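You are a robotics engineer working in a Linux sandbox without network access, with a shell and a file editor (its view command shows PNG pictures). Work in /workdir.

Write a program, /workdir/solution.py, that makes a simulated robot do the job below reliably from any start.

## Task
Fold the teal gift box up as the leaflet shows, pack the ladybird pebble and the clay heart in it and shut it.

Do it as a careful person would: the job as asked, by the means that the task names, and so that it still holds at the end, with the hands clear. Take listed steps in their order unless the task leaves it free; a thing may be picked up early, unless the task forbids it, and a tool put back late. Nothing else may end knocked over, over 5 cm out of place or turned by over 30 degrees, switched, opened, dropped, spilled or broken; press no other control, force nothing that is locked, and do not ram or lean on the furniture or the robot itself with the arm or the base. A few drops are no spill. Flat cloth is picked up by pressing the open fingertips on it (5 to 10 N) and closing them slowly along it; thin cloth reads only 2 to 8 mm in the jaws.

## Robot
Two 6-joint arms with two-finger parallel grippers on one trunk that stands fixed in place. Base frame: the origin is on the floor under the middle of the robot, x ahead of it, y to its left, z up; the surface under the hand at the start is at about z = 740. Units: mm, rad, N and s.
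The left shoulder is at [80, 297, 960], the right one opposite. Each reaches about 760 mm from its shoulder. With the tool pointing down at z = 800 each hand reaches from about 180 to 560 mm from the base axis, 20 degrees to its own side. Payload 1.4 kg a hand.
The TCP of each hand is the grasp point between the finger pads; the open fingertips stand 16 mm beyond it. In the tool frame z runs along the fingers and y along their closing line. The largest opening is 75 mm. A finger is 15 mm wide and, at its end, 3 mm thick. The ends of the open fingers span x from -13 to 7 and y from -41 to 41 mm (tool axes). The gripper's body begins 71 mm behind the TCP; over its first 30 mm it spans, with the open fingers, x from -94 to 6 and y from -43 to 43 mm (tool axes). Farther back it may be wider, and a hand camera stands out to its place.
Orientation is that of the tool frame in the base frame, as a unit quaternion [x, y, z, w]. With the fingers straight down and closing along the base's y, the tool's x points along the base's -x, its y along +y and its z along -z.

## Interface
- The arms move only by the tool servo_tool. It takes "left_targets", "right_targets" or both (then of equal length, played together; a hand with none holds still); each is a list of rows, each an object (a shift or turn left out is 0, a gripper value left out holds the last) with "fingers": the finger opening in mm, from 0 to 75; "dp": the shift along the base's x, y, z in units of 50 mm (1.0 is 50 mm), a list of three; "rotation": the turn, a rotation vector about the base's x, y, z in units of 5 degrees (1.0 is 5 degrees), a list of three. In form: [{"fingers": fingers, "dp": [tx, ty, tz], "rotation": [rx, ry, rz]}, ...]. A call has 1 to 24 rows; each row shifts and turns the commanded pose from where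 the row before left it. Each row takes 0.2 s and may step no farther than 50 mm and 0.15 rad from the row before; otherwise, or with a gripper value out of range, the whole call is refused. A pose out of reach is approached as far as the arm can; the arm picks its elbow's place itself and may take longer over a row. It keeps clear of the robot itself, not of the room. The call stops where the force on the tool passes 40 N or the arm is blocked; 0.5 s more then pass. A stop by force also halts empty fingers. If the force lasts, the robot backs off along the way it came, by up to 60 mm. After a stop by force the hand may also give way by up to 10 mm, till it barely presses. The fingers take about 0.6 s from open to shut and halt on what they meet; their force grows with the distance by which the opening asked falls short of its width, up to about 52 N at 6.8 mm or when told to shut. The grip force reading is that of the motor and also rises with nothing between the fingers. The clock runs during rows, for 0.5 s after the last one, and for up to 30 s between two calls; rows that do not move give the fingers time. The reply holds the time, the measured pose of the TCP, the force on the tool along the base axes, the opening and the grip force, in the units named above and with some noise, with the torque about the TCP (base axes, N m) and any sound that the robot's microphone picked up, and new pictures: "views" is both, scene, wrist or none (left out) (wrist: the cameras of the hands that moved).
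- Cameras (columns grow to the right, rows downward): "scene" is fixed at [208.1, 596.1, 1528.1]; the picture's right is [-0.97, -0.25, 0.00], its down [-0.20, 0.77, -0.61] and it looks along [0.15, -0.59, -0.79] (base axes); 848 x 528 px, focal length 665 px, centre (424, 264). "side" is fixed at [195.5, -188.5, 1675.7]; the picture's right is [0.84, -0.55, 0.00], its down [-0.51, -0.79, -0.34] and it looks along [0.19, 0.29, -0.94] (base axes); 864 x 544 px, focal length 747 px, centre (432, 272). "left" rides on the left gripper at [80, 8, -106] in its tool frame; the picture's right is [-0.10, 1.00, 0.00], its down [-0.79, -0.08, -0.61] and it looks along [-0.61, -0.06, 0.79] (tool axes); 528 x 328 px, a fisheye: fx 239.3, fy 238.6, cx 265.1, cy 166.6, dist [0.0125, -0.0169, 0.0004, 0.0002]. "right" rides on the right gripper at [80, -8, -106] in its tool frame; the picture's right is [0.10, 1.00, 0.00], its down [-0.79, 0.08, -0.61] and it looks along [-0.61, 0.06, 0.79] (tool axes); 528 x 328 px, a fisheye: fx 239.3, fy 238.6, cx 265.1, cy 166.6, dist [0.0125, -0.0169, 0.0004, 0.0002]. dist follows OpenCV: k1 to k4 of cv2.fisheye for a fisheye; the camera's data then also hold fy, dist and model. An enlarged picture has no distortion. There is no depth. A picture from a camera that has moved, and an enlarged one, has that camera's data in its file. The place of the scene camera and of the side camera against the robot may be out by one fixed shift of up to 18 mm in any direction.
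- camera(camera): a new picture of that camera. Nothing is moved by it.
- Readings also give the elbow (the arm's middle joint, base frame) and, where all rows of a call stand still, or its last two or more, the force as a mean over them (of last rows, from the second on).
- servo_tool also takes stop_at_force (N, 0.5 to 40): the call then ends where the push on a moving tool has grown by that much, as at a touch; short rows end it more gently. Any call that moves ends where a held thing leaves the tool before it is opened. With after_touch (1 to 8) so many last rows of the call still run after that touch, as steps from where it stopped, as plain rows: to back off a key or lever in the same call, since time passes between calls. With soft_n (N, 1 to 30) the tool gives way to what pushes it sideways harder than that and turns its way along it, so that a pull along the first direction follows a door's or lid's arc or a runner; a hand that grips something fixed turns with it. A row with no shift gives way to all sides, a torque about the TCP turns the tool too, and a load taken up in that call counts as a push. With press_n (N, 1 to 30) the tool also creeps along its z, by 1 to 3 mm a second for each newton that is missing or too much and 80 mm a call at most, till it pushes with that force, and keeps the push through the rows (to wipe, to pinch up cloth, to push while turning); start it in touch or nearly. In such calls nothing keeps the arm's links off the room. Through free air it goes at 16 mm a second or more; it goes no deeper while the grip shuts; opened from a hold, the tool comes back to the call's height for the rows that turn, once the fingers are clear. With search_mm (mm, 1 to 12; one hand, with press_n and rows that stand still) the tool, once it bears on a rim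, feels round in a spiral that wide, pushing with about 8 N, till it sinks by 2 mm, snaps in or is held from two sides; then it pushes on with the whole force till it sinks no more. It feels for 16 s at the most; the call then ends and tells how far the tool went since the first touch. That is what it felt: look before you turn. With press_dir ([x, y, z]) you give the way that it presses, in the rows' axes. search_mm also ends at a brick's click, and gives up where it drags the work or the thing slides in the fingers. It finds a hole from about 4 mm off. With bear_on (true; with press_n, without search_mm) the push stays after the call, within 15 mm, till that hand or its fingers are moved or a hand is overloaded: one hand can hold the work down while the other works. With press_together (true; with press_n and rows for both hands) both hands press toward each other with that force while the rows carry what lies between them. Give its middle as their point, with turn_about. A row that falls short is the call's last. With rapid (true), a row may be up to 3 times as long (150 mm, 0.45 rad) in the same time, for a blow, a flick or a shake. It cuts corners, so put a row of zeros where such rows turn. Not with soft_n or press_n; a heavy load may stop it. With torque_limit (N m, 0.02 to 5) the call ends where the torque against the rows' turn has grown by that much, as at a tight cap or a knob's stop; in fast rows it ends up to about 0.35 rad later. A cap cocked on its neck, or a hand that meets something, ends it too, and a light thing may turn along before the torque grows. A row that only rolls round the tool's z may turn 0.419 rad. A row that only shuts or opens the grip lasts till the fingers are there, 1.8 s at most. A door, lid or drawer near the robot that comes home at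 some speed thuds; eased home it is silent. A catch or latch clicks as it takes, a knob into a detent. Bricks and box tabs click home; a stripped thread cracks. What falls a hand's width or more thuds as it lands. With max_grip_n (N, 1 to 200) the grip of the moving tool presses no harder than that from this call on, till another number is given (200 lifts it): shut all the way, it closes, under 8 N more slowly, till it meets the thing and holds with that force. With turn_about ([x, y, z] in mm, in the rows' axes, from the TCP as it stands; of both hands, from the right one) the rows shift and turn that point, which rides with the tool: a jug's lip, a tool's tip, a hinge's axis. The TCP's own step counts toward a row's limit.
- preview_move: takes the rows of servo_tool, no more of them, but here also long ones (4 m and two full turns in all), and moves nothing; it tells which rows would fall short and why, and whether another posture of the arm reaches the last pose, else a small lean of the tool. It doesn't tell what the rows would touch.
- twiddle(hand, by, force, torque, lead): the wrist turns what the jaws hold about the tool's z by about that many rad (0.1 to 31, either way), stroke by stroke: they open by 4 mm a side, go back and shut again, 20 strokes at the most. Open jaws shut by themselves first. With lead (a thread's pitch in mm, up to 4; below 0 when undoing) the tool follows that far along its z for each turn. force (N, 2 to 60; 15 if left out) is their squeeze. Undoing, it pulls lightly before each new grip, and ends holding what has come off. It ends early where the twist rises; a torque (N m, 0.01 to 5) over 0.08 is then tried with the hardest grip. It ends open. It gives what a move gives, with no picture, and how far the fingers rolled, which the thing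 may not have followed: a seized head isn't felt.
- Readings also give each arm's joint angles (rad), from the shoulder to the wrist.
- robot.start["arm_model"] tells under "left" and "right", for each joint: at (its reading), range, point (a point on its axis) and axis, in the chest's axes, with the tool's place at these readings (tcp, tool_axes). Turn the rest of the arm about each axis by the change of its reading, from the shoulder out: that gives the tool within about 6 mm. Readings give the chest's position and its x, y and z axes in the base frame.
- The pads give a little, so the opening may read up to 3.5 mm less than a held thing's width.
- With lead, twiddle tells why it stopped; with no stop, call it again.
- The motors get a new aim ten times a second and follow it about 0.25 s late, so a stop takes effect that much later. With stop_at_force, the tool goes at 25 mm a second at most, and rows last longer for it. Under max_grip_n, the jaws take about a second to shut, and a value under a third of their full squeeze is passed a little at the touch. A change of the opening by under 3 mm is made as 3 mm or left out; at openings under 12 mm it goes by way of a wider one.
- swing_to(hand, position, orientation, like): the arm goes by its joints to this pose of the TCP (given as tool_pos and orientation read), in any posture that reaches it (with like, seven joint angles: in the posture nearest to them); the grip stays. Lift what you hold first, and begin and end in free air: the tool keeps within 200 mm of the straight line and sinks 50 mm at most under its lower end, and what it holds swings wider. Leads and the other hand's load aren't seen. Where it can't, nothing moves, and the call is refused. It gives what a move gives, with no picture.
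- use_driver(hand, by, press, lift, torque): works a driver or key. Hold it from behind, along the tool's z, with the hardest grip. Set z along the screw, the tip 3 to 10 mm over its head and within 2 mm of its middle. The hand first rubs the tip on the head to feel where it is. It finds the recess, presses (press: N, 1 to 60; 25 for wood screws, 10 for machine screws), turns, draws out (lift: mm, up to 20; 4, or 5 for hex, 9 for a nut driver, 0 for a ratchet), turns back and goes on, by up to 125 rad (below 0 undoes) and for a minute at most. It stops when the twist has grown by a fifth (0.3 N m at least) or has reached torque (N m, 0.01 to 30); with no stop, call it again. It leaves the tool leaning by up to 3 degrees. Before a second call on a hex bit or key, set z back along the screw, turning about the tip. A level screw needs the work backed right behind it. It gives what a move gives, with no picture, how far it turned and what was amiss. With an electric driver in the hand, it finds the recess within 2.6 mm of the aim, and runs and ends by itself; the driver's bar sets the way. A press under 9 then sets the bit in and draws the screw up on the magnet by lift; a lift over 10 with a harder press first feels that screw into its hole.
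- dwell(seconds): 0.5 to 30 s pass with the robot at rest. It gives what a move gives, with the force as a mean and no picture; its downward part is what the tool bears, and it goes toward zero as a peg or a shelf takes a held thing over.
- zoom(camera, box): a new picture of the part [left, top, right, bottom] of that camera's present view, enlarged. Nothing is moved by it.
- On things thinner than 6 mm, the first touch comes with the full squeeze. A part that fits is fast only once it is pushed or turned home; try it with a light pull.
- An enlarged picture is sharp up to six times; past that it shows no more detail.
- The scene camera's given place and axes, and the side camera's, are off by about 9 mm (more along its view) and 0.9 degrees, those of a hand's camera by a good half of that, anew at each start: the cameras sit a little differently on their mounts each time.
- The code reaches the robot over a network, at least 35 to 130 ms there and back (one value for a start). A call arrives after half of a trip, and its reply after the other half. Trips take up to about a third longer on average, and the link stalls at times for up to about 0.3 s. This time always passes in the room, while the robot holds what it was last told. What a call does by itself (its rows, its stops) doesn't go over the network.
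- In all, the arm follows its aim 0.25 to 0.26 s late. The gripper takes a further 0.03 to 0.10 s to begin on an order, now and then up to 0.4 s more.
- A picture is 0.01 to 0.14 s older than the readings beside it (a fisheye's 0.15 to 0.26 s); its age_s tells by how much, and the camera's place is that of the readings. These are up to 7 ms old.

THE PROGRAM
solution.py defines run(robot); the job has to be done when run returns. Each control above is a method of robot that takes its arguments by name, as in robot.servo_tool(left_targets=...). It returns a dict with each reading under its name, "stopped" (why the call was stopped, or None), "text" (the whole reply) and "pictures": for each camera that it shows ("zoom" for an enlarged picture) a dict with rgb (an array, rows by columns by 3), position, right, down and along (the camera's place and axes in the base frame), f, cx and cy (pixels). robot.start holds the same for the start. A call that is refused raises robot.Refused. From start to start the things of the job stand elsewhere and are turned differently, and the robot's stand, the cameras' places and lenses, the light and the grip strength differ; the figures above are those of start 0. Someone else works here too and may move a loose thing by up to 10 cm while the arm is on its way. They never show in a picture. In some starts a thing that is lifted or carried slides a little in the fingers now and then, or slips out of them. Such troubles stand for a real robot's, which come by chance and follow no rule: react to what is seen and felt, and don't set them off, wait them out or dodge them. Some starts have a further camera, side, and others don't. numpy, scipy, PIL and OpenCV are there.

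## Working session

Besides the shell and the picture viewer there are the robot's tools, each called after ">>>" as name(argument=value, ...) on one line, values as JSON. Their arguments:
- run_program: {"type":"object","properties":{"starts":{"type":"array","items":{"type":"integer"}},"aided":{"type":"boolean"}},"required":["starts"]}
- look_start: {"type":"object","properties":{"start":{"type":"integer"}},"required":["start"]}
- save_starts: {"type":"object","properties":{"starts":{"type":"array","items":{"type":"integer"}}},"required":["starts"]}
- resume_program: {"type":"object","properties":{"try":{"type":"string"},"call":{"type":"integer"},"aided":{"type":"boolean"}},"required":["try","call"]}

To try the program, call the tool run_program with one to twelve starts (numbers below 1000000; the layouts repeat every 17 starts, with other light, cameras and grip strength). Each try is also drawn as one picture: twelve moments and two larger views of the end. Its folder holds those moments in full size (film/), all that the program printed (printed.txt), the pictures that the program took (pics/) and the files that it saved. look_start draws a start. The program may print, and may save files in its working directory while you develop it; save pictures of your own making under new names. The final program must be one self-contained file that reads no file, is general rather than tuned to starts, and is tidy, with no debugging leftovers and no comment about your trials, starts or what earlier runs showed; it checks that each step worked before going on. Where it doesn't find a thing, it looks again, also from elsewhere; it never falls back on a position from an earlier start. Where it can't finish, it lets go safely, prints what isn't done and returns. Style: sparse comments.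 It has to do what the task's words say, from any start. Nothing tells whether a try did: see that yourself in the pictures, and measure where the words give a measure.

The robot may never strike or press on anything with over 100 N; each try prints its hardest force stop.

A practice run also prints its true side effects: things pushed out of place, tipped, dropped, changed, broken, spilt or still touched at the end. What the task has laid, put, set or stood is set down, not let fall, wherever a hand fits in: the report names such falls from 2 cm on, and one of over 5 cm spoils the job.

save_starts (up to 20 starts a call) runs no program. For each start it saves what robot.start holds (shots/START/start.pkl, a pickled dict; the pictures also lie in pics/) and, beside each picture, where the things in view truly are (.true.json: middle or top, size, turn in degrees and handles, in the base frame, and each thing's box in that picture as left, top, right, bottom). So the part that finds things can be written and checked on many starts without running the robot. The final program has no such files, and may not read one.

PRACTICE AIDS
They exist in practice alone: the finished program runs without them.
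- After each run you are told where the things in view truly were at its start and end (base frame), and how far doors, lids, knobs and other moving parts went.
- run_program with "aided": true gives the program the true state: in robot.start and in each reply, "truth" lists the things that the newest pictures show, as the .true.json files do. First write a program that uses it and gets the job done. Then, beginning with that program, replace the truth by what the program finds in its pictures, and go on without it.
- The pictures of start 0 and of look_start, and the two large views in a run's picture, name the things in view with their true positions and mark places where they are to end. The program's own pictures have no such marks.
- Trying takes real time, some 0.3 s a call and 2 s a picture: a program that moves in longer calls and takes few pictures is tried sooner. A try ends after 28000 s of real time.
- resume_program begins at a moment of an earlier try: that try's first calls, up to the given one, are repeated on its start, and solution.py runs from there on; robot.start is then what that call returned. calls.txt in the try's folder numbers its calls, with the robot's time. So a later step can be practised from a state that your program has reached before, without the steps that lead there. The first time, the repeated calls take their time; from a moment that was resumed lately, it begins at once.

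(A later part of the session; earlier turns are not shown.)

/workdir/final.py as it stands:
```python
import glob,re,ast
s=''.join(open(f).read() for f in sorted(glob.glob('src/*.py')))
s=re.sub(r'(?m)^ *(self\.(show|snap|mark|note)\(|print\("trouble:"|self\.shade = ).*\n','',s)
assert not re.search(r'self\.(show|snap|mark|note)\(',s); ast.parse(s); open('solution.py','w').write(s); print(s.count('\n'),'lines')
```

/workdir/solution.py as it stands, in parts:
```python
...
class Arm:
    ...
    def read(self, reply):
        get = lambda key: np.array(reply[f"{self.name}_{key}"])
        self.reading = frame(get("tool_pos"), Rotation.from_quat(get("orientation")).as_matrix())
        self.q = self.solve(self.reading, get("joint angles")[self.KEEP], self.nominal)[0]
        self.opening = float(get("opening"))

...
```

>>> resume_program(try="139_start795980", call=586, aided=true)

```text
start 795980: the program ran to its end; ended at 1077 s after 23 calls; force stops 0; side effects: none; picture: runs/142_start795980/film.png
truly, at the start (base frame, mm): teal gift box middle [442.0, -62.0, 741.0], turned -59.0 degrees; ladybird pebble middle [575.0, 180.0, 751.0], turned 153.0 degrees; teal gift box inside top [446.0, -60.0, 743.0], turned -59.0 degrees; clay heart middle [496.0, -356.0, 748.0], turned 162.0 degrees; teal gift box right front ear middle [427.0, -189.0, 741.0], turned to -0.0 degrees (shut 90.0, open 0.0); teal gift box right wall top middle [518.0, -189.0, 741.0], turned to -0.0 degrees (shut 90.0, open 0.0); teal gift box front wall middle [374.0, -102.0, 741.0], turned to 0.0 degrees (shut 90.0, open 0.0); teal gift box right inner wall middle [535.0, -217.0, 741.0], turned to -0.0 degrees (shut 90.0, open 0.0); teal gift box right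 outer wall middle [500.0, -160.0, 741.0], turned to -0.0 degrees (shut 90.0, open 0.0); mercury ball middle [423.0, 613.0, 773.0], turned -170.0 degrees; white one-by-four window frame middle [372.0, -543.0, 761.0], turned 93.0 degrees; teal gift box right back ear middle [561.0, -109.0, 741.0], turned to 0.0 degrees (shut 90.0, open 0.0); teal gift box left front ear middle [323.0, -15.0, 741.0], turned to -0.0 degrees (shut 90.0, open 0.0); teal gift box back wall middle [511.0, -21.0, 741.0], turned to -0.0 degrees (shut 90.0, open 0.0); pink two-by-three brick middle [524.0, -535.0, 752.0], turned -88.0 degrees; orange three-by-eight building plate middle [449.0, -575.0, 745.0], turned 89.0 degrees
truly, at the end (base frame, mm): teal gift box middle [428.0, 1.0, 741.0], turned -89.0 degrees; teal gift box right wall top middle [430.0, -79.0, 802.0], turned to 90.9 degrees (shut 90.0, open 0.0); teal gift box left wall top middle [427.0, 81.0, 802.0], turned to 92.8 degrees (shut 90.0, open 0.0); teal gift box right outer wall middle [430.0, -83.0, 772.0], turned to 89.6 degrees (shut 90.0, open 0.0); teal gift box left outer wall middle [427.0, 84.0, 772.0], turned to 89.6 degrees (shut 90.0, open 0.0); teal gift box right inner wall middle [430.0, -76.0, 773.0], turned to 88.4 degrees (shut 90.0, open 0.0); teal gift box left inner wall middle [427.0, 77.0, 773.0], turned to 86.5 degrees (shut 90.0, open 0.0); teal gift box left lid wing middle [429.0, 71.0, 778.0], turned to 94.3 degrees (shut 90.0, open 0.0); teal gift box lid middle [429.0, 1.0, 800.0], turned to 91.5 degrees (shut 90.0, open 0.0); teal gift box front wall middle [379.0, 0.0, 772.0], turned to 89.2 degrees (shut 90.0, open 0.0); teal gift box tuck flap middle [382.0, 0.0, 771.0], turned to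 88.1 degrees (shut 90.0, open 0.0); teal gift box back wall middle [477.0, 1.0, 772.0], turned to 91.2 degrees (shut 90.0, open 0.0); white one-by-four window frame middle [372.0, -543.0, 761.0], turned 93.0 degrees; pink two-by-three brick middle [524.0, -535.0, 752.0], turned -88.0 degrees; orange three-by-eight building plate middle [449.0, -575.0, 745.0], turned 89.0 degrees; mercury ball middle [423.0, 613.0, 773.0], turned -170.0 degrees
truly, parts that move: teal gift box right front ear turns from 90 (shut) to 0 (open) degrees: -0 at the start, -0 to 89.5 on the way, 89.5 at the end; teal gift box right wall top turns from 90 (shut) to 0 (open) degrees: -0 at the start, -0 to 90.9 on the way, 90.9 at the end; teal gift box front wall turns from 90 (shut) to 0 (open) degrees: 0 at the start, 0 to 89.3 on the way, 89.2 at the end; teal gift box right inner wall turns from 90 (shut) to 0 (open) degrees: -0 at the start, -0 to 88.4 on the way, 88.4 at the end; teal gift box right outer wall turns from 90 (shut) to 0 (open) degrees: -0 at the start, -0 to 89.6 on the way, 89.6 at the end; teal gift box right back ear turns from 90 (shut) to 0 (open) degrees: 0 at the start, 0 to 0 on the way, 0 at the end; teal gift box left front ear turns from 90 (shut) to 0 (open) degrees: -0 at the start, -0 to 90.1 on the way, 90.1 at the end; teal gift box back wall turns from 90 (shut) to 0 (open) degrees: -0 at the start, -0 to 91.3 on the way, 91.2 at the end
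```

```bash
cd /workdir && cut -c1-170 runs/142_start795980/out.txt | tail -14; python3 final.py; cp solution.py bak/solution_143.py; cp -r src bak/src_143
```

```text
593 shut_lid [427.    0.1 -89.2] tL=94 iL=86 tR=91 iR=88 | err [ 0.9 -1.3 -0.3] tL=-6 iL=5 tR=-3 iR=3 sh 0.93  
   # 595 shut R p [  0.5 -41.   84.2] err [ 0.5 -1.2  1.6] F [ 0.3 -0.5  0.7] o 75.0 g 0.1
597   shut [428.0, 1.0, 741.0] -89.0 0 tL=94 iL=86 tR=91 iR=88
   # 599 shut R p [  7.4 -46.3  61.5] err [ 7.4 -5.1  2.4] F [ 0.9 -1.2 17.8] o 74.5 g 0.0
601   shut [428.0, 1.0, 741.0] -89.0 0 tL=94 iL=86 tR=91 iR=88
609 shut_lid [427.1  -0.2 -89.3] tL=93 iL=86 tR=91 iR=88 | err [ 1.5  0.1 -0. ] tL=-4 iL=5 tR=-3 iR=3 sh 0.94  
END 90.49021054490593
1628 lines
```

```bash
cd /workdir && cmp solution.py bak/solution_143.py && echo same && wc solution.py && python3 -c "import ast;ast.parse(open('solution.py').read())" && grep -n "open(\|truth\|imwrite\|\.save" solution.py | head
```

```text
same
 1628 10146 82190 solution.py
```

>>> run_program(starts=[617838,785180,517907,399605,256347,309388,855854,109167,478935,662164,618646,775693])

```text
start 617838: the program ran to its end; ended at 1038 s after 533 calls; force stops 1, the hardest at 40 N; side effects: none; picture: runs/143_start617838/film.png
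truly, at the start (base frame, mm): teal gift box middle [364.0, -8.0, 741.0], turned -98.0 degrees; ladybird pebble middle [286.0, 249.0, 751.0], turned -126.0 degrees; teal gift box inside top [368.0, -8.0, 743.0], turned -98.0 degrees; clay heart middle [290.0, -398.0, 748.0], turned -104.0 degrees; teal gift box left front ear middle [300.0, 103.0, 741.0], turned to -0.0 degrees (shut 90.0, open 0.0); teal gift box left outer wall middle [379.0, 105.0, 741.0], turned to -0.0 degrees (shut 90.0, open 0.0); teal gift box left wall top middle [384.0, 139.0, 741.0], turned to -0.0 degrees (shut 90.0, open 0.0); teal gift box left inner wall middle [388.0, 172.0, 741.0], turned to -0.0 degrees (shut 90.0, open 0.0); teal gift box front wall middle [286.0, 3.0, 741.0], turned to 0.0 degrees (shut 90.0, open 0.0); teal gift box left back ear middle [455.0, 82.0, 741.0], turned to 0.0 degrees (shut 90.0, open 0.0); teal gift box right inner wall middle [340.0, -187.0, 741.0], turned to -0.0 degrees (shut 90.0, open 0.0); teal gift box right wall top middle [345.0, -154.0, 741.0], turned to -0.0 degrees (shut 90.0, open 0.0); teal gift box right front ear middle [273.0, -98.0, 741.0], turned to -0.0 degrees (shut 90.0, open 0.0); teal gift box right outer wall middle [349.0, -121.0, 741.0], turned to -0.0 degrees (shut 90.0, open 0.0); teal gift box back wall middle [443.0, -18.0, 741.0], turned to -0.0 degrees (shut 90.0, open 0.0); teal gift box right back ear middle [428.0, -118.0, 741.0], turned to 0.0 degrees (shut 90.0, open 0.0)
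truly, at the end (base frame, mm): teal gift box middle [431.0, 4.0, 741.0], turned -90.0 degrees; ladybird pebble middle [431.0, 30.0, 754.0], turned -5.0 degrees; teal gift box inside top [435.0, 4.0, 743.0], turned -90.0 degrees; clay heart middle [432.0, -25.0, 751.0], turned -41.0 degrees; teal gift box left wall top middle [430.0, 84.0, 802.0], turned to 92.8 degrees (shut 90.0, open 0.0); teal gift box right wall top middle [432.0, -76.0, 802.0], turned to 91.5 degrees (shut 90.0, open 0.0); teal gift box left front ear middle [402.0, 84.0, 771.0], turned to 90.0 degrees (shut 90.0, open 0.0); teal gift box left outer wall middle [430.0, 87.0, 772.0], turned to 89.6 degrees (shut 90.0, open 0.0); teal gift box left inner wall middle [431.0, 80.0, 773.0], turned to 86.5 degrees (shut 90.0, open 0.0); teal gift box right front ear middle [404.0, -76.0, 771.0], turned to 89.4 degrees (shut 90.0, open 0.0); teal gift box left lid wing middle [432.0, 75.0, 778.0], turned to 93.5 degrees (shut 90.0, open 0.0); teal gift box right outer wall middle [432.0, -80.0, 772.0], turned to 89.5 degrees (shut 90.0, open 0.0); teal gift box left back ear middle [458.0, 84.0, 770.0], turned to 90.0 degrees (shut 90.0, open 0.0); teal gift box right inner wall middle [432.0, -73.0, 773.0], turned to 87.8 degrees (shut 90.0, open 0.0); teal gift box right lid wing middle [433.0, -67.0, 778.0], turned to 93.7 degrees (shut 90.0, open 0.0); teal gift box right back ear middle [459.0, -76.0, 770.0], turned to 89.4 degrees (shut 90.0, open 0.0)
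truly, parts that move: teal gift box left front ear turns from 90 (shut) to 0 (open) degrees: -0 at the start, -0 to 167.4 on the way, 90 at the end; teal gift box left outer wall turns from 90 (shut) to 0 (open) degrees: -0 at the start, -1.4 to 90.5 on the way, 89.6 at the end; teal gift box left wall top turns from 90 (shut) to 0 (open) degrees: -0 at the start, -0.3 to 94.1 on the way, 92.8 at the end; teal gift box left inner wall turns from 90 (shut) to 0 (open) degrees: -0 at the start, -0 to 138.8 on the way, 86.5 at the end; teal gift box front wall turns from 90 (shut) to 0 (open) degrees: 0 at the start, 0 to 122.6 on the way, 89.2 at the end; teal gift box left back ear turns from 90 (shut) to 0 (open) degrees: 0 at the start, -0.7 to 163.5 on the way, 90 at the end; teal gift box right inner wall turns from 90 (shut) to 0 (open) degrees: -0 at the start, -0 to 136.9 on the way, 87.8 at the end; teal gift box right wall top turns from 90 (shut) to 0 (open) degrees: -0 at the start, -0.1 to 93.7 on the way, 91.5 at the end

start 785180: the program ran to its end; ended at 957 s after 491 calls; force stops 0; side effects: none; picture: runs/143_start785180/film.png
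truly, at the start (base frame, mm): teal gift box middle [481.0, 57.0, 741.0], turned -110.0 degrees; ladybird pebble middle [651.0, 219.0, 751.0], turned -163.0 degrees; teal gift box inside top [485.0, 56.0, 743.0], turned -110.0 degrees; clay heart middle [507.0, -321.0, 748.0], turned -128.0 degrees; teal gift box front wall middle [406.0, 84.0, 741.0], turned to 0.0 degrees (shut 90.0, open 0.0); white one-by-four window frame middle [422.0, -493.0, 761.0], turned 93.0 degrees; teal gift box left front ear middle [442.0, 179.0, 741.0], turned to -0.0 degrees (shut 90.0, open 0.0); teal gift box right front ear middle [373.0, -12.0, 741.0], turned to -0.0 degrees (shut 90.0, open 0.0); black one-by-two brick middle [418.0, -574.0, 752.0], turned -88.0 degrees; teal gift box left outer wall middle [520.0, 164.0, 741.0], turned to -0.0 degrees (shut 90.0, open 0.0); teal gift box left wall top middle [531.0, 196.0, 741.0], turned to -0.0 degrees (shut 90.0, open 0.0); orange three-by-eight building plate middle [499.0, -525.0, 745.0], turned 89.0 degrees; teal gift box right outer wall middle [442.0, -50.0, 741.0], turned to -0.0 degrees (shut 90.0, open 0.0); teal gift box left inner wall middle [542.0, 227.0, 741.0], turned to -0.0 degrees (shut 90.0, open 0.0); teal gift box right wall top middle [430.0, -82.0, 741.0], turned to -0.0 degrees (shut 90.0, open 0.0); teal gift box back wall middle [556.0, 30.0, 741.0], turned to -0.0 degrees (shut 90.0, open 0.0)
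truly, at the end (base frame, mm): teal gift box middle [419.0, 3.0, 741.0], turned -89.0 degrees; ladybird pebble middle [420.0, 29.0, 754.0], turned -168.0 degrees; teal gift box inside top [423.0, 3.0, 743.0], turned -89.0 degrees; clay heart middle [418.0, -16.0, 751.0], turned 139.0 degrees; teal gift box left wall top middle [417.0, 83.0, 802.0], turned to 92.9 degrees (shut 90.0, open 0.0); teal gift box right wall top middle [421.0, -77.0, 802.0], turned to 91.3 degrees (shut 90.0, open 0.0); teal gift box left front ear middle [389.0, 82.0, 771.0], turned to 90.0 degrees (shut 90.0, open 0.0); teal gift box left outer wall middle [417.0, 87.0, 772.0], turned to 89.6 degrees (shut 90.0, open 0.0); teal gift box right front ear middle [393.0, -78.0, 771.0], turned to 89.4 degrees (shut 90.0, open 0.0); teal gift box right outer wall middle [421.0, -80.0, 772.0], turned to 89.5 degrees (shut 90.0, open 0.0); teal gift box left inner wall middle [417.0, 80.0, 773.0], turned to 86.5 degrees (shut 90.0, open 0.0); teal gift box left lid wing middle [419.0, 73.0, 778.0], turned to 94.7 degrees (shut 90.0, open 0.0); teal gift box right inner wall middle [421.0, -73.0, 773.0], turned to 88.0 degrees (shut 90.0, open 0.0); teal gift box left back ear middle [444.0, 84.0, 770.0], turned to 90.1 degrees (shut 90.0, open 0.0); teal gift box right lid wing middle [422.0, -67.0, 778.0], turned to 95.7 degrees (shut 90.0, open 0.0); teal gift box right back ear middle [448.0, -76.0, 770.0], turned to 89.4 degrees (shut 90.0, open 0.0)
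truly, parts that move: teal gift box front wall turns from 90 (shut) to 0 (open) degrees: 0 at the start, 0 to 122.5 on the way, 89.2 at the end; teal gift box left front ear turns from 90 (shut) to 0 (open) degrees: -0 at the start, -0 to 171.9 on the way, 90 at the end; teal gift box right front ear turns from 90 (shut) to 0 (open) degrees: -0 at the start, -0 to 171.9 on the way, 89.4 at the end; teal gift box left outer wall turns from 90 (shut) to 0 (open) degrees: -0 at the start, -0.6 to 90.5 on the way, 89.6 at the end; teal gift box left wall top turns from 90 (shut) to 0 (open) degrees: -0 at the start, -0.4 to 94.1 on the way, 92.9 at the end; teal gift box right outer wall turns from 90 (shut) to 0 (open) degrees: -0 at the start, -0.2 to 90.5 on the way, 89.5 at the end; teal gift box left inner wall turns from 90 (shut) to 0 (open) degrees: -0 at the start, -0 to 137.2 on the way, 86.5 at the end; teal gift box right wall top turns from 90 (shut) to 0 (open) degrees: -0 at the start, -0.1 to 93.8 on the way, 91.3 at the end

start 517907: the program ran to its end; ended at 1026 s after 513 calls; force stops 0; side effects: none; picture: runs/143_start517907/film.png
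truly, at the start (base frame, mm): teal gift box middle [276.0, 8.0, 741.0], turned -94.0 degrees; ladybird pebble middle [392.0, 143.0, 751.0], turned 69.0 degrees; teal gift box inside top [280.0, 8.0, 743.0], turned -94.0 degrees; clay heart middle [447.0, -345.0, 748.0], turned -122.0 degrees; teal gift box right inner wall middle [263.0, -172.0, 741.0], turned to -0.0 degrees (shut 90.0, open 0.0); teal gift box right back ear middle [347.0, -99.0, 741.0], turned to 0.0 degrees (shut 90.0, open 0.0); teal gift box right wall top middle [266.0, -139.0, 741.0], turned to -0.0 degrees (shut 90.0, open 0.0); teal gift box right outer wall middle [268.0, -106.0, 741.0], turned to -0.0 degrees (shut 90.0, open 0.0); teal gift box right lid wing middle [426.0, -97.0, 741.0], turned to 0.0 degrees (shut 90.0, open 0.0); mercury ball middle [323.0, 613.0, 773.0], turned -170.0 degrees; teal gift box right front ear middle [191.0, -87.0, 741.0], turned to -0.0 degrees (shut 90.0, open 0.0); teal gift box back wall middle [356.0, 2.0, 741.0], turned to -0.0 degrees (shut 90.0, open 0.0); teal gift box lid middle [433.0, -3.0, 741.0], turned to -0.0 degrees (shut 90.0, open 0.0); neptune ball middle [473.0, 613.0, 781.0], turned -170.0 degrees; teal gift box tuck flap middle [507.0, -8.0, 741.0], turned to -0.0 degrees (shut 90.0, open 0.0); teal gift box front wall middle [197.0, 14.0, 741.0], turned to 0.0 degrees (shut 90.0, open 0.0)
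truly, at the end (base frame, mm): teal gift box middle [425.0, -2.0, 741.0], turned -93.0 degrees; ladybird pebble middle [425.0, 24.0, 754.0], turned 178.0 degrees; teal gift box inside top [429.0, -2.0, 743.0], turned -93.0 degrees; clay heart middle [421.0, -21.0, 751.0], turned 135.0 degrees; teal gift box right wall top middle [421.0, -82.0, 802.0], turned to 92.0 degrees (shut 90.0, open 0.0); teal gift box left wall top middle [429.0, 78.0, 802.0], turned to 91.2 degrees (shut 90.0, open 0.0); teal gift box right outer wall middle [420.0, -85.0, 772.0], turned to 89.6 degrees (shut 90.0, open 0.0); teal gift box left front ear middle [401.0, 80.0, 771.0], turned to 90.0 degrees (shut 90.0, open 0.0); teal gift box right front ear middle [393.0, -80.0, 771.0], turned to 89.4 degrees (shut 90.0, open 0.0); teal gift box left outer wall middle [429.0, 82.0, 772.0], turned to 89.6 degrees (shut 90.0, open 0.0); teal gift box right inner wall middle [421.0, -78.0, 773.0], turned to 87.3 degrees (shut 90.0, open 0.0); teal gift box left inner wall middle [429.0, 75.0, 773.0], turned to 88.1 degrees (shut 90.0, open 0.0); teal gift box right lid wing middle [423.0, -72.0, 778.0], turned to 93.5 degrees (shut 90.0, open 0.0); teal gift box left lid wing middle [430.0, 69.0, 778.0], turned to 93.9 degrees (shut 90.0, open 0.0); teal gift box right back ear middle [448.0, -83.0, 770.0], turned to 89.4 degrees (shut 90.0, open 0.0); teal gift box left back ear middle [456.0, 77.0, 770.0], turned to 90.1 degrees (shut 90.0, open 0.0)
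truly, parts that move: teal gift box right inner wall turns from 90 (shut) to 0 (open) degrees: -0 at the start, -0 to 136.8 on the way, 87.3 at the end; teal gift box right back ear turns from 90 (shut) to 0 (open) degrees: 0 at the start, -0.7 to 162.3 on the way, 89.4 at the end; teal gift box right wall top turns from 90 (shut) to 0 (open) degrees: -0 at the start, -0 to 93.7 on the way, 92 at the end; teal gift box right outer wall turns from 90 (shut) to 0 (open) degrees: -0 at the start, -0.1 to 90.5 on the way, 89.6 at the end; teal gift box right lid wing turns from 90 (shut) to 0 (open) degrees: 0 at the start, 0 to 163.8 on the way, 93.5 at the end; teal gift box right front ear turns from 90 (shut) to 0 (open) degrees: -0 at the start, -0 to 172 on the way, 89.4 at the end; teal gift box back wall turns from 90 (shut) to 0 (open) degrees: -0 at the start, -0 to 93 on the way, 91.2 at the end; teal gift box lid turns from 90 (shut) to 0 (open) degrees: -0 at the start, -3.2 to 91.5 on the way, 91.5 at the end

start 399605: the program ran to its end; ended at 1167 s after 584 calls; force stops 2, the hardest at 40 N; side effects: none; picture: runs/143_start399605/film.png
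truly, at the start (base frame, mm): teal gift box middle [336.0, 133.0, 741.0], turned -106.0 degrees; ladybird pebble middle [291.0, 343.0, 751.0], turned -168.0 degrees; teal gift box inside top [340.0, 132.0, 743.0], turned -106.0 degrees; clay heart middle [401.0, -106.0, 748.0], turned -32.0 degrees; white one-by-four window frame middle [322.0, -393.0, 761.0], turned 93.0 degrees; black one-by-two brick middle [318.0, -474.0, 752.0], turned -88.0 degrees; orange three-by-eight building plate middle [399.0, -425.0, 745.0], turned 89.0 degrees; pink two-by-three brick middle [474.0, -385.0, 752.0], turned -88.0 degrees; pink two-by-three brick middle [474.0, -462.0, 752.0], turned 89.0 degrees; teal gift box left front ear middle [289.0, 252.0, 741.0], turned to -0.0 degrees (shut 90.0, open 0.0); teal gift box left outer wall middle [367.0, 242.0, 741.0], turned to -0.0 degrees (shut 90.0, open 0.0); teal gift box left wall top middle [377.0, 275.0, 741.0], turned to -0.0 degrees (shut 90.0, open 0.0); teal gift box left inner wall middle [386.0, 306.0, 741.0], turned to -0.0 degrees (shut 90.0, open 0.0); teal gift box front wall middle [260.0, 155.0, 741.0], turned to 0.0 degrees (shut 90.0, open 0.0); light blue two-by-four brick middle [538.0, -393.0, 752.0], turned -87.0 degrees; white two-by-three brick middle [539.0, -479.0, 752.0], turned 93.0 degrees
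truly, at the end (base frame, mm): teal gift box middle [434.0, 11.0, 741.0], turned -90.0 degrees; ladybird pebble middle [435.0, 37.0, 754.0], turned -177.0 degrees; teal gift box inside top [438.0, 11.0, 743.0], turned -90.0 degrees; clay heart middle [434.0, -18.0, 751.0], turned -44.0 degrees; teal gift box left wall top middle [434.0, 91.0, 802.0], turned to 92.8 degrees (shut 90.0, open 0.0); teal gift box right wall top middle [434.0, -69.0, 802.0], turned to 91.4 degrees (shut 90.0, open 0.0); teal gift box left front ear middle [406.0, 91.0, 771.0], turned to 90.0 degrees (shut 90.0, open 0.0); teal gift box left outer wall middle [434.0, 95.0, 772.0], turned to 89.6 degrees (shut 90.0, open 0.0); teal gift box right front ear middle [406.0, -69.0, 771.0], turned to 89.4 degrees (shut 90.0, open 0.0); teal gift box right outer wall middle [434.0, -72.0, 772.0], turned to 89.5 degrees (shut 90.0, open 0.0); teal gift box left inner wall middle [434.0, 88.0, 773.0], turned to 86.5 degrees (shut 90.0, open 0.0); teal gift box left lid wing middle [436.0, 82.0, 778.0], turned to 93.3 degrees (shut 90.0, open 0.0); white one-by-four window frame middle [322.0, -393.0, 761.0], turned 93.0 degrees; teal gift box right inner wall middle [434.0, -65.0, 773.0], turned to 88.0 degrees (shut 90.0, open 0.0); teal gift box right lid wing middle [435.0, -59.0, 778.0], turned to 94.2 degrees (shut 90.0, open 0.0); teal gift box left back ear middle [461.0, 91.0, 770.0], turned to 90.0 degrees (shut 90.0, open 0.0)
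truly, parts that move: teal gift box left front ear turns from 90 (shut) to 0 (open) degrees: -0 at the start, -0 to 172 on the way, 90 at the end; teal gift box left outer wall turns from 90 (shut) to 0 (open) degrees: -0 at the start, -1.9 to 90.5 on the way, 89.6 at the end; teal gift box left wall top turns from 90 (shut) to 0 (open) degrees: -0 at the start, -0.4 to 94.1 on the way, 92.8 at the end; teal gift box left inner wall turns from 90 (shut) to 0 (open) degrees: -0 at the start, -0 to 136.8 on the way, 86.5 at the end; teal gift box front wall turns from 90 (shut) to 0 (open) degrees: 0 at the start, 0 to 126.3 on the way, 89.2 at the end; teal gift box left back ear turns from 90 (shut) to 0 (open) degrees: 0 at the start, -0.7 to 170.3 on the way, 90 at the end; teal gift box back wall turns from 90 (shut) to 0 (open) degrees: -0 at the start, -0 to 93 on the way, 91.2 at the end; teal gift box lid turns from 90 (shut) to 0 (open) degrees: -0 at the start, -5 to 91.5 on the way, 91.5 at the end

start 256347: the program ran to its end; ended at 1084 s after 554 calls; force stops 1, the hardest at 48 N; side effects: none; picture: runs/143_start256347/film.png
truly, at the start (base frame, mm): teal gift box middle [445.0, -62.0, 741.0], turned 13.0 degrees; ladybird pebble middle [404.0, 245.0, 751.0], turned 39.0 degrees; teal gift box inside top [445.0, -58.0, 743.0], turned 13.0 degrees; clay heart middle [579.0, -266.0, 748.0], turned -120.0 degrees; white one-by-four window frame middle [372.0, -493.0, 761.0], turned 93.0 degrees; teal gift box left lid wing middle [319.0, 70.0, 741.0], turned to 0.0 degrees (shut 90.0, open 0.0); black one-by-two brick middle [368.0, -574.0, 752.0], turned -88.0 degrees; teal gift box lid middle [410.0, 92.0,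 741.0], turned to -0.0 degrees (shut 90.0, open 0.0); teal gift box left back ear middle [329.0, -8.0, 741.0], turned to 0.0 degrees (shut 90.0, open 0.0); teal gift box tuck flap middle [394.0, 164.0, 741.0], turned to -0.0 degrees (shut 90.0, open 0.0); teal gift box back wall middle [428.0, 16.0, 741.0], turned to -0.0 degrees (shut 90.0, open 0.0); orange three-by-eight building plate middle [449.0, -525.0, 745.0], turned 89.0 degrees; teal gift box left outer wall middle [334.0, -87.0, 741.0], turned to -0.0 degrees (shut 90.0, open 0.0); teal gift box right lid wing middle [502.0, 112.0, 741.0], turned to 0.0 degrees (shut 90.0, open 0.0); teal gift box left wall top middle [301.0, -95.0, 741.0], turned to -0.0 degrees (shut 90.0, open 0.0); teal gift box left inner wall middle [269.0, -102.0, 741.0], turned to -0.0 degrees (shut 90.0, open 0.0)
truly, at the end (base frame, mm): teal gift box middle [423.0, 12.0, 741.0], turned -86.0 degrees; ladybird pebble middle [422.0, 35.0, 754.0], turned -1.0 degrees; teal gift box inside top [427.0, 12.0, 743.0], turned -86.0 degrees; clay heart middle [425.0, -19.0, 751.0], turned -39.0 degrees; teal gift box left wall top middle [418.0, 92.0, 802.0], turned to 92.8 degrees (shut 90.0, open 0.0); teal gift box right wall top middle [428.0, -68.0, 802.0], turned to 91.1 degrees (shut 90.0, open 0.0); teal gift box left outer wall middle [418.0, 95.0, 772.0], turned to 89.6 degrees (shut 90.0, open 0.0); teal gift box left front ear middle [390.0, 90.0, 771.0], turned to 90.0 degrees (shut 90.0, open 0.0); teal gift box right front ear middle [400.0, -70.0, 771.0], turned to 89.5 degrees (shut 90.0, open 0.0); teal gift box left inner wall middle [419.0, 88.0, 773.0], turned to 86.6 degrees (shut 90.0, open 0.0); teal gift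 box left lid wing middle [421.0, 82.0, 778.0], turned to 93.8 degrees (shut 90.0, open 0.0); teal gift box right outer wall middle [429.0, -72.0, 772.0], turned to 89.5 degrees (shut 90.0, open 0.0); teal gift box left back ear middle [445.0, 93.0, 770.0], turned to 90.0 degrees (shut 90.0, open 0.0); teal gift box right inner wall middle [428.0, -65.0, 773.0], turned to 88.2 degrees (shut 90.0, open 0.0); teal gift box right lid wing middle [429.0, -59.0, 778.0], turned to 94.1 degrees (shut 90.0, open 0.0); teal gift box right back ear middle [455.0, -67.0, 770.0], turned to 89.4 degrees (shut 90.0, open 0.0)
truly, parts that move: teal gift box left lid wing turns from 90 (shut) to 0 (open) degrees: 0 at the start, -0.2 to 162 on the way, 93.8 at the end; teal gift box lid turns from 90 (shut) to 0 (open) degrees: -0 at the start, -4.3 to 91.5 on the way, 91.5 at the end; teal gift box left back ear turns from 90 (shut) to 0 (open) degrees: 0 at the start, -0.7 to 166.1 on the way, 90 at the end; teal gift box tuck flap turns from 90 (shut) to 0 (open) degrees: -0 at the start, -0 to 128.8 on the way, 88.1 at the end; teal gift box back wall turns from 90 (shut) to 0 (open) degrees: -0 at the start, -0 to 93 on the way, 91.2 at the end; teal gift box left outer wall turns from 90 (shut) to 0 (open) degrees: -0 at the start, -1.5 to 90.5 on the way, 89.6 at the end; teal gift box right lid wing turns from 90 (shut) to 0 (open) degrees: 0 at the start, 0 to 162.5 on the way, 94.1 at the end; teal gift box left wall top turns from 90 (shut) to 0 (open) degrees: -0 at the start, -0.4 to 94.1 on the way, 92.8 at the end

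start 309388: the program ran to its end; ended at 985 s after 511 calls; force stops 1, the hardest at 40 N; side effects: none; picture: runs/143_start309388/film.png
truly, at the start (base frame, mm): teal gift box middle [431.0, 48.0, 741.0], turned -114.0 degrees; ladybird pebble middle [420.0, 364.0, 751.0], turned -28.0 degrees; teal gift box inside top [434.0, 46.0, 743.0], turned -114.0 degrees; clay heart middle [578.0, -200.0, 748.0], turned -131.0 degrees; teal gift box left front ear middle [400.0, 172.0, 741.0], turned to -0.0 degrees (shut 90.0, open 0.0); teal gift box left outer wall middle [476.0, 152.0, 741.0], turned to -0.0 degrees (shut 90.0, open 0.0); teal gift box left wall top middle [490.0, 183.0, 741.0], turned to -0.0 degrees (shut 90.0, open 0.0); teal gift box front wall middle [358.0, 80.0, 741.0], turned to 0.0 degrees (shut 90.0, open 0.0); teal gift box left inner wall middle [503.0, 213.0, 741.0], turned to -0.0 degrees (shut 90.0, open 0.0); white one-by-four window frame middle [422.0, -393.0, 761.0], turned 93.0 degrees; black one-by-two brick middle [418.0, -474.0, 752.0], turned -88.0 degrees; teal gift box left back ear middle [543.0, 109.0, 741.0], turned to 0.0 degrees (shut 90.0, open 0.0); teal gift box back wall middle [503.0, 16.0, 741.0], turned to -0.0 degrees (shut 90.0, open 0.0); teal gift box right front ear middle [318.0, -14.0, 741.0], turned to -0.0 degrees (shut 90.0, open 0.0); orange three-by-eight building plate middle [499.0, -425.0, 745.0], turned 89.0 degrees; teal gift box right outer wall middle [385.0, -57.0, 741.0], turned to -0.0 degrees (shut 90.0, open 0.0)
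truly, at the end (base frame, mm): teal gift box middle [438.0, 6.0, 741.0], turned -90.0 degrees; ladybird pebble middle [439.0, 30.0, 754.0], turned 2.0 degrees; teal gift box inside top [442.0, 6.0, 743.0], turned -90.0 degrees; clay heart middle [435.0, -13.0, 751.0], turned 138.0 degrees; teal gift box left wall top middle [438.0, 86.0, 802.0], turned to 92.8 degrees (shut 90.0, open 0.0); teal gift box right wall top middle [437.0, -74.0, 802.0], turned to 91.9 degrees (shut 90.0, open 0.0); white one-by-four window frame middle [422.0, -393.0, 761.0], turned 93.0 degrees; teal gift box left front ear middle [410.0, 86.0, 771.0], turned to 90.0 degrees (shut 90.0, open 0.0); teal gift box left outer wall middle [438.0, 90.0, 772.0], turned to 89.6 degrees (shut 90.0, open 0.0); teal gift box right front ear middle [409.0, -74.0, 771.0], turned to 89.4 degrees (shut 90.0, open 0.0); teal gift box left inner wall middle [438.0, 82.0, 773.0], turned to 86.5 degrees (shut 90.0, open 0.0); teal gift box right outer wall middle [437.0, -77.0, 772.0], turned to 89.5 degrees (shut 90.0, open 0.0); teal gift box left lid wing middle [440.0, 77.0, 778.0], turned to 92.3 degrees (shut 90.0, open 0.0); teal gift box right inner wall middle [437.0, -70.0, 773.0], turned to 87.5 degrees (shut 90.0, open 0.0); teal gift box left back ear middle [465.0, 86.0, 770.0], turned to 90.1 degrees (shut 90.0, open 0.0); teal gift box right lid wing middle [439.0, -64.0, 778.0], turned to 94.0 degrees (shut 90.0, open 0.0)
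truly, parts that move: teal gift box left front ear turns from 90 (shut) to 0 (open) degrees: -0 at the start, -0 to 172 on the way, 90 at the end; teal gift box left outer wall turns from 90 (shut) to 0 (open) degrees: -0 at the start, -0.8 to 90.5 on the way, 89.6 at the end; teal gift box left wall top turns from 90 (shut) to 0 (open) degrees: -0 at the start, -0.3 to 93.7 on the way, 92.8 at the end; teal gift box front wall turns from 90 (shut) to 0 (open) degrees: 0 at the start, 0 to 125.5 on the way, 89.2 at the end; teal gift box left inner wall turns from 90 (shut) to 0 (open) degrees: -0 at the start, -0 to 137.3 on the way, 86.5 at the end; teal gift box left back ear turns from 90 (shut) to 0 (open) degrees: 0 at the start, -0.8 to 169.6 on the way, 90.1 at the end; teal gift box back wall turns from 90 (shut) to 0 (open) degrees: -0 at the start, -0 to 93 on the way, 91.2 at the end; teal gift box right front ear turns from 90 (shut) to 0 (open) degrees: -0 at the start, -0 to 172 on the way, 89.4 at the end

start 855854: the program ran to its end; ended at 1105 s after 553 calls; force stops 0; side effects: none; picture: runs/143_start855854/film.png
truly, at the start (base frame, mm): teal gift box middle [442.0, -62.0, 741.0], turned -59.0 degrees; ladybird pebble middle [575.0, 180.0, 751.0], turned 153.0 degrees; teal gift box inside top [446.0, -60.0, 743.0], turned -59.0 degrees; clay heart middle [496.0, -356.0, 748.0], turned 162.0 degrees; white one-by-four window frame middle [372.0, -543.0, 761.0], turned 93.0 degrees; black one-by-two brick middle [368.0, -624.0, 752.0], turned -88.0 degrees; orange three-by-eight building plate middle [449.0, -575.0, 745.0], turned 89.0 degrees; pink two-by-three brick middle [524.0, -535.0, 752.0], turned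 -88.0 degrees; pink two-by-three brick middle [523.0, -613.0, 752.0], turned 89.0 degrees; mercury ball middle [423.0, 613.0, 773.0], turned -170.0 degrees; light blue two-by-four brick middle [587.0, -544.0, 752.0], turned -87.0 degrees; white two-by-three brick middle [589.0, -630.0, 752.0], turned 93.0 degrees; white two-by-three brick middle [588.0, -712.0, 752.0], turned 88.0 degrees; painting block middle [498.0, 645.0, 750.0], turned -90.0 degrees; teal gift box left inner wall middle [350.0, 94.0, 741.0], turned to -0.0 degrees (shut 90.0, open 0.0); teal gift box right front ear middle [427.0, -189.0, 741.0], turned to -0.0 degrees (shut 90.0, open 0.0)
truly, at the end (base frame, mm): teal gift box middle [431.0, 4.0, 741.0], turned -88.0 degrees; ladybird pebble middle [432.0, 29.0, 754.0], turned 179.0 degrees; teal gift box inside top [435.0, 4.0, 743.0], turned -88.0 degrees; clay heart middle [430.0, -16.0, 751.0], turned 141.0 degrees; teal gift box left wall top middle [428.0, 84.0, 802.0], turned to 92.9 degrees (shut 90.0, open 0.0); teal gift box right wall top middle [434.0, -76.0, 802.0], turned to 91.9 degrees (shut 90.0, open 0.0); teal gift box left front ear middle [400.0, 83.0, 771.0], turned to 90.0 degrees (shut 90.0, open 0.0); teal gift box left outer wall middle [428.0, 87.0, 772.0], turned to 89.6 degrees (shut 90.0, open 0.0); teal gift box right front ear middle [406.0, -77.0, 771.0], turned to 89.4 degrees (shut 90.0, open 0.0); teal gift box left inner wall middle [429.0, 80.0, 773.0], turned to 86.5 degrees (shut 90.0, open 0.0); teal gift box left lid wing middle [430.0, 74.0, 778.0], turned to 94.4 degrees (shut 90.0, open 0.0); teal gift box right outer wall middle [434.0, -80.0, 772.0], turned to 89.6 degrees (shut 90.0, open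 0.0); teal gift box left back ear middle [455.0, 85.0, 770.0], turned to 90.1 degrees (shut 90.0, open 0.0); teal gift box right inner wall middle [434.0, -72.0, 773.0], turned to 87.4 degrees (shut 90.0, open 0.0); teal gift box right lid wing middle [436.0, -66.0, 778.0], turned to 94.6 degrees (shut 90.0, open 0.0); teal gift box right back ear middle [461.0, -75.0, 770.0], turned to 89.4 degrees (shut 90.0, open 0.0)
truly, parts that move: teal gift box left inner wall turns from 90 (shut) to 0 (open) degrees: -0 at the start, -0 to 137.4 on the way, 86.5 at the end; teal gift box right front ear turns from 90 (shut) to 0 (open) degrees: -0 at the start, -0 to 171.9 on the way, 89.4 at the end; teal gift box left wall top turns from 90 (shut) to 0 (open) degrees: -0 at the start, -0.3 to 93.9 on the way, 92.9 at the end; teal gift box left outer wall turns from 90 (shut) to 0 (open) degrees: -0 at the start, -1.3 to 90.5 on the way, 89.6 at the end; teal gift box left back ear turns from 90 (shut) to 0 (open) degrees: 0 at the start, -0.7 to 165.9 on the way, 90.1 at the end; teal gift box left lid wing turns from 90 (shut) to 0 (open) degrees: 0 at the start, 0 to 162.4 on the way, 94.4 at the end; teal gift box front wall turns from 90 (shut) to 0 (open) degrees: 0 at the start, 0 to 122.9 on the way, 89.2 at the end; teal gift box right outer wall turns from 90 (shut) to 0 (open) degrees: -0 at the start, -0.1 to 90.5 on the way, 89.6 at the end

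start 109167: the program ran to its end; ended at 1287 s after 659 calls; force stops 2, the hardest at 40 N; side effects: none; picture: runs/143_start109167/film.png
truly, at the start (base frame, mm): teal gift box middle [509.0, -59.0, 741.0], turned 89.0 degrees; ladybird pebble middle [409.0, 195.0, 751.0], turned -150.0 degrees; teal gift box inside top [505.0, -59.0, 743.0], turned 89.0 degrees; clay heart middle [355.0, -268.0, 748.0], turned -180.0 degrees; teal gift box left lid wing middle [351.0, -151.0, 741.0], turned to 0.0 degrees (shut 90.0, open 0.0); mercury ball middle [373.0, 563.0, 773.0], turned -170.0 degrees; teal gift box left back ear middle [430.0, -159.0, 741.0], turned to 0.0 degrees (shut 90.0, open 0.0); teal gift box lid middle [352.0, -57.0, 741.0], turned to -0.0 degrees (shut 90.0, open 0.0); teal gift box tuck flap middle [278.0, -56.0, 741.0], turned to -0.0 degrees (shut 90.0, open 0.0); teal gift box left wall top middle [508.0, -207.0, 741.0], turned to -0.0 degrees (shut 90.0, open 0.0); teal gift box left inner wall middle [507.0, -240.0, 741.0], turned to -0.0 degrees (shut 90.0, open 0.0); teal gift box left outer wall middle [508.0, -173.0, 741.0], turned to -0.0 degrees (shut 90.0, open 0.0); teal gift box back wall middle [430.0, -58.0, 741.0], turned to -0.0 degrees (shut 90.0, open 0.0); painting block middle [448.0, 595.0, 750.0], turned -90.0 degrees; neptune ball middle [523.0, 563.0, 781.0], turned -170.0 degrees; teal gift box right lid wing middle [353.0, 37.0, 741.0], turned to 0.0 degrees (shut 90.0, open 0.0)
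truly, at the end (base frame, mm): teal gift box middle [438.0, -39.0, 741.0], turned -93.0 degrees; ladybird pebble middle [438.0, -13.0, 754.0], turned 16.0 degrees; teal gift box inside top [442.0, -40.0, 743.0], turned -93.0 degrees; clay heart middle [434.0, -60.0, 751.0], turned 136.0 degrees; teal gift box right wall top middle [434.0, -120.0, 802.0], turned to 92.5 degrees (shut 90.0, open 0.0); teal gift box right front ear middle [406.0, -118.0, 771.0], turned to 89.4 degrees (shut 90.0, open 0.0); teal gift box right outer wall middle [433.0, -123.0, 772.0], turned to 89.6 degrees (shut 90.0, open 0.0); teal gift box right inner wall middle [434.0, -116.0, 773.0], turned to 86.8 degrees (shut 90.0, open 0.0); teal gift box right lid wing middle [436.0, -110.0, 778.0], turned to 94.2 degrees (shut 90.0, open 0.0); teal gift box right back ear middle [461.0, -121.0, 770.0], turned to 89.4 degrees (shut 90.0, open 0.0); teal gift box left wall top middle [442.0, 41.0, 802.0], turned to 92.8 degrees (shut 90.0, open 0.0); teal gift box lid middle [438.0, -39.0, 800.0], turned to 91.5 degrees (shut 90.0, open 0.0); teal gift box left front ear middle [414.0, 42.0, 771.0], turned to 90.0 degrees (shut 90.0, open 0.0); teal gift box left outer wall middle [442.0, 44.0, 772.0], turned to 89.6 degrees (shut 90.0, open 0.0); teal gift box left inner wall middle [442.0, 37.0, 773.0], turned to 86.5 degrees (shut 90.0, open 0.0); teal gift box front wall middle [389.0, -37.0, 772.0], turned to 89.2 degrees (shut 90.0, open 0.0)
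truly, parts that move: teal gift box left lid wing turns from 90 (shut) to 0 (open) degrees: 0 at the start, -5.3 to 161.9 on the way, 93.8 at the end; teal gift box left back ear turns from 90 (shut) to 0 (open) degrees: 0 at the start, -0.6 to 170.4 on the way, 89.7 at the end; teal gift box lid turns from 90 (shut) to 0 (open) degrees: -0 at the start, -3.8 to 91.5 on the way, 91.5 at the end; teal gift box tuck flap turns from 90 (shut) to 0 (open) degrees: -0 at the start, -0 to 125.7 on the way, 88.1 at the end; teal gift box left wall top turns from 90 (shut) to 0 (open) degrees: -0 at the start, -0.3 to 94.1 on the way, 92.8 at the end; teal gift box left inner wall turns from 90 (shut) to 0 (open) degrees: -0 at the start, -0 to 137.3 on the way, 86.5 at the end; teal gift box left outer wall turns from 90 (shut) to 0 (open) degrees: -0 at the start, -1.3 to 90.5 on the way, 89.6 at the end; teal gift box back wall turns from 90 (shut) to 0 (open) degrees: -0 at the start, -0 to 93 on the way, 91.2 at the end

start 478935: the program ran to its end; ended at 1027 s after 515 calls; force stops 0; side effects: none; picture: runs/143_start478935/film.png
truly, at the start (base frame, mm): teal gift box middle [487.0, 58.0, 741.0], turned -80.0 degrees; ladybird pebble middle [484.0, 374.0, 751.0], turned 109.0 degrees; teal gift box inside top [491.0, 59.0, 743.0], turned -80.0 degrees; clay heart middle [560.0, -196.0, 748.0], turned -106.0 degrees; white one-by-four window frame middle [472.0, -393.0, 761.0], turned 93.0 degrees; black one-by-two brick middle [468.0, -474.0, 752.0], turned -88.0 degrees; orange three-by-eight building plate middle [549.0, -425.0, 745.0], turned 89.0 degrees; pink two-by-three brick middle [623.0, -463.0, 752.0], turned 89.0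 degrees; pink two-by-three brick middle [624.0, -385.0, 752.0], turned -88.0 degrees; teal gift box left inner wall middle [456.0, 236.0, 741.0], turned to -0.0 degrees (shut 90.0, open 0.0); painting block middle [598.0, 795.0, 750.0], turned -90.0 degrees
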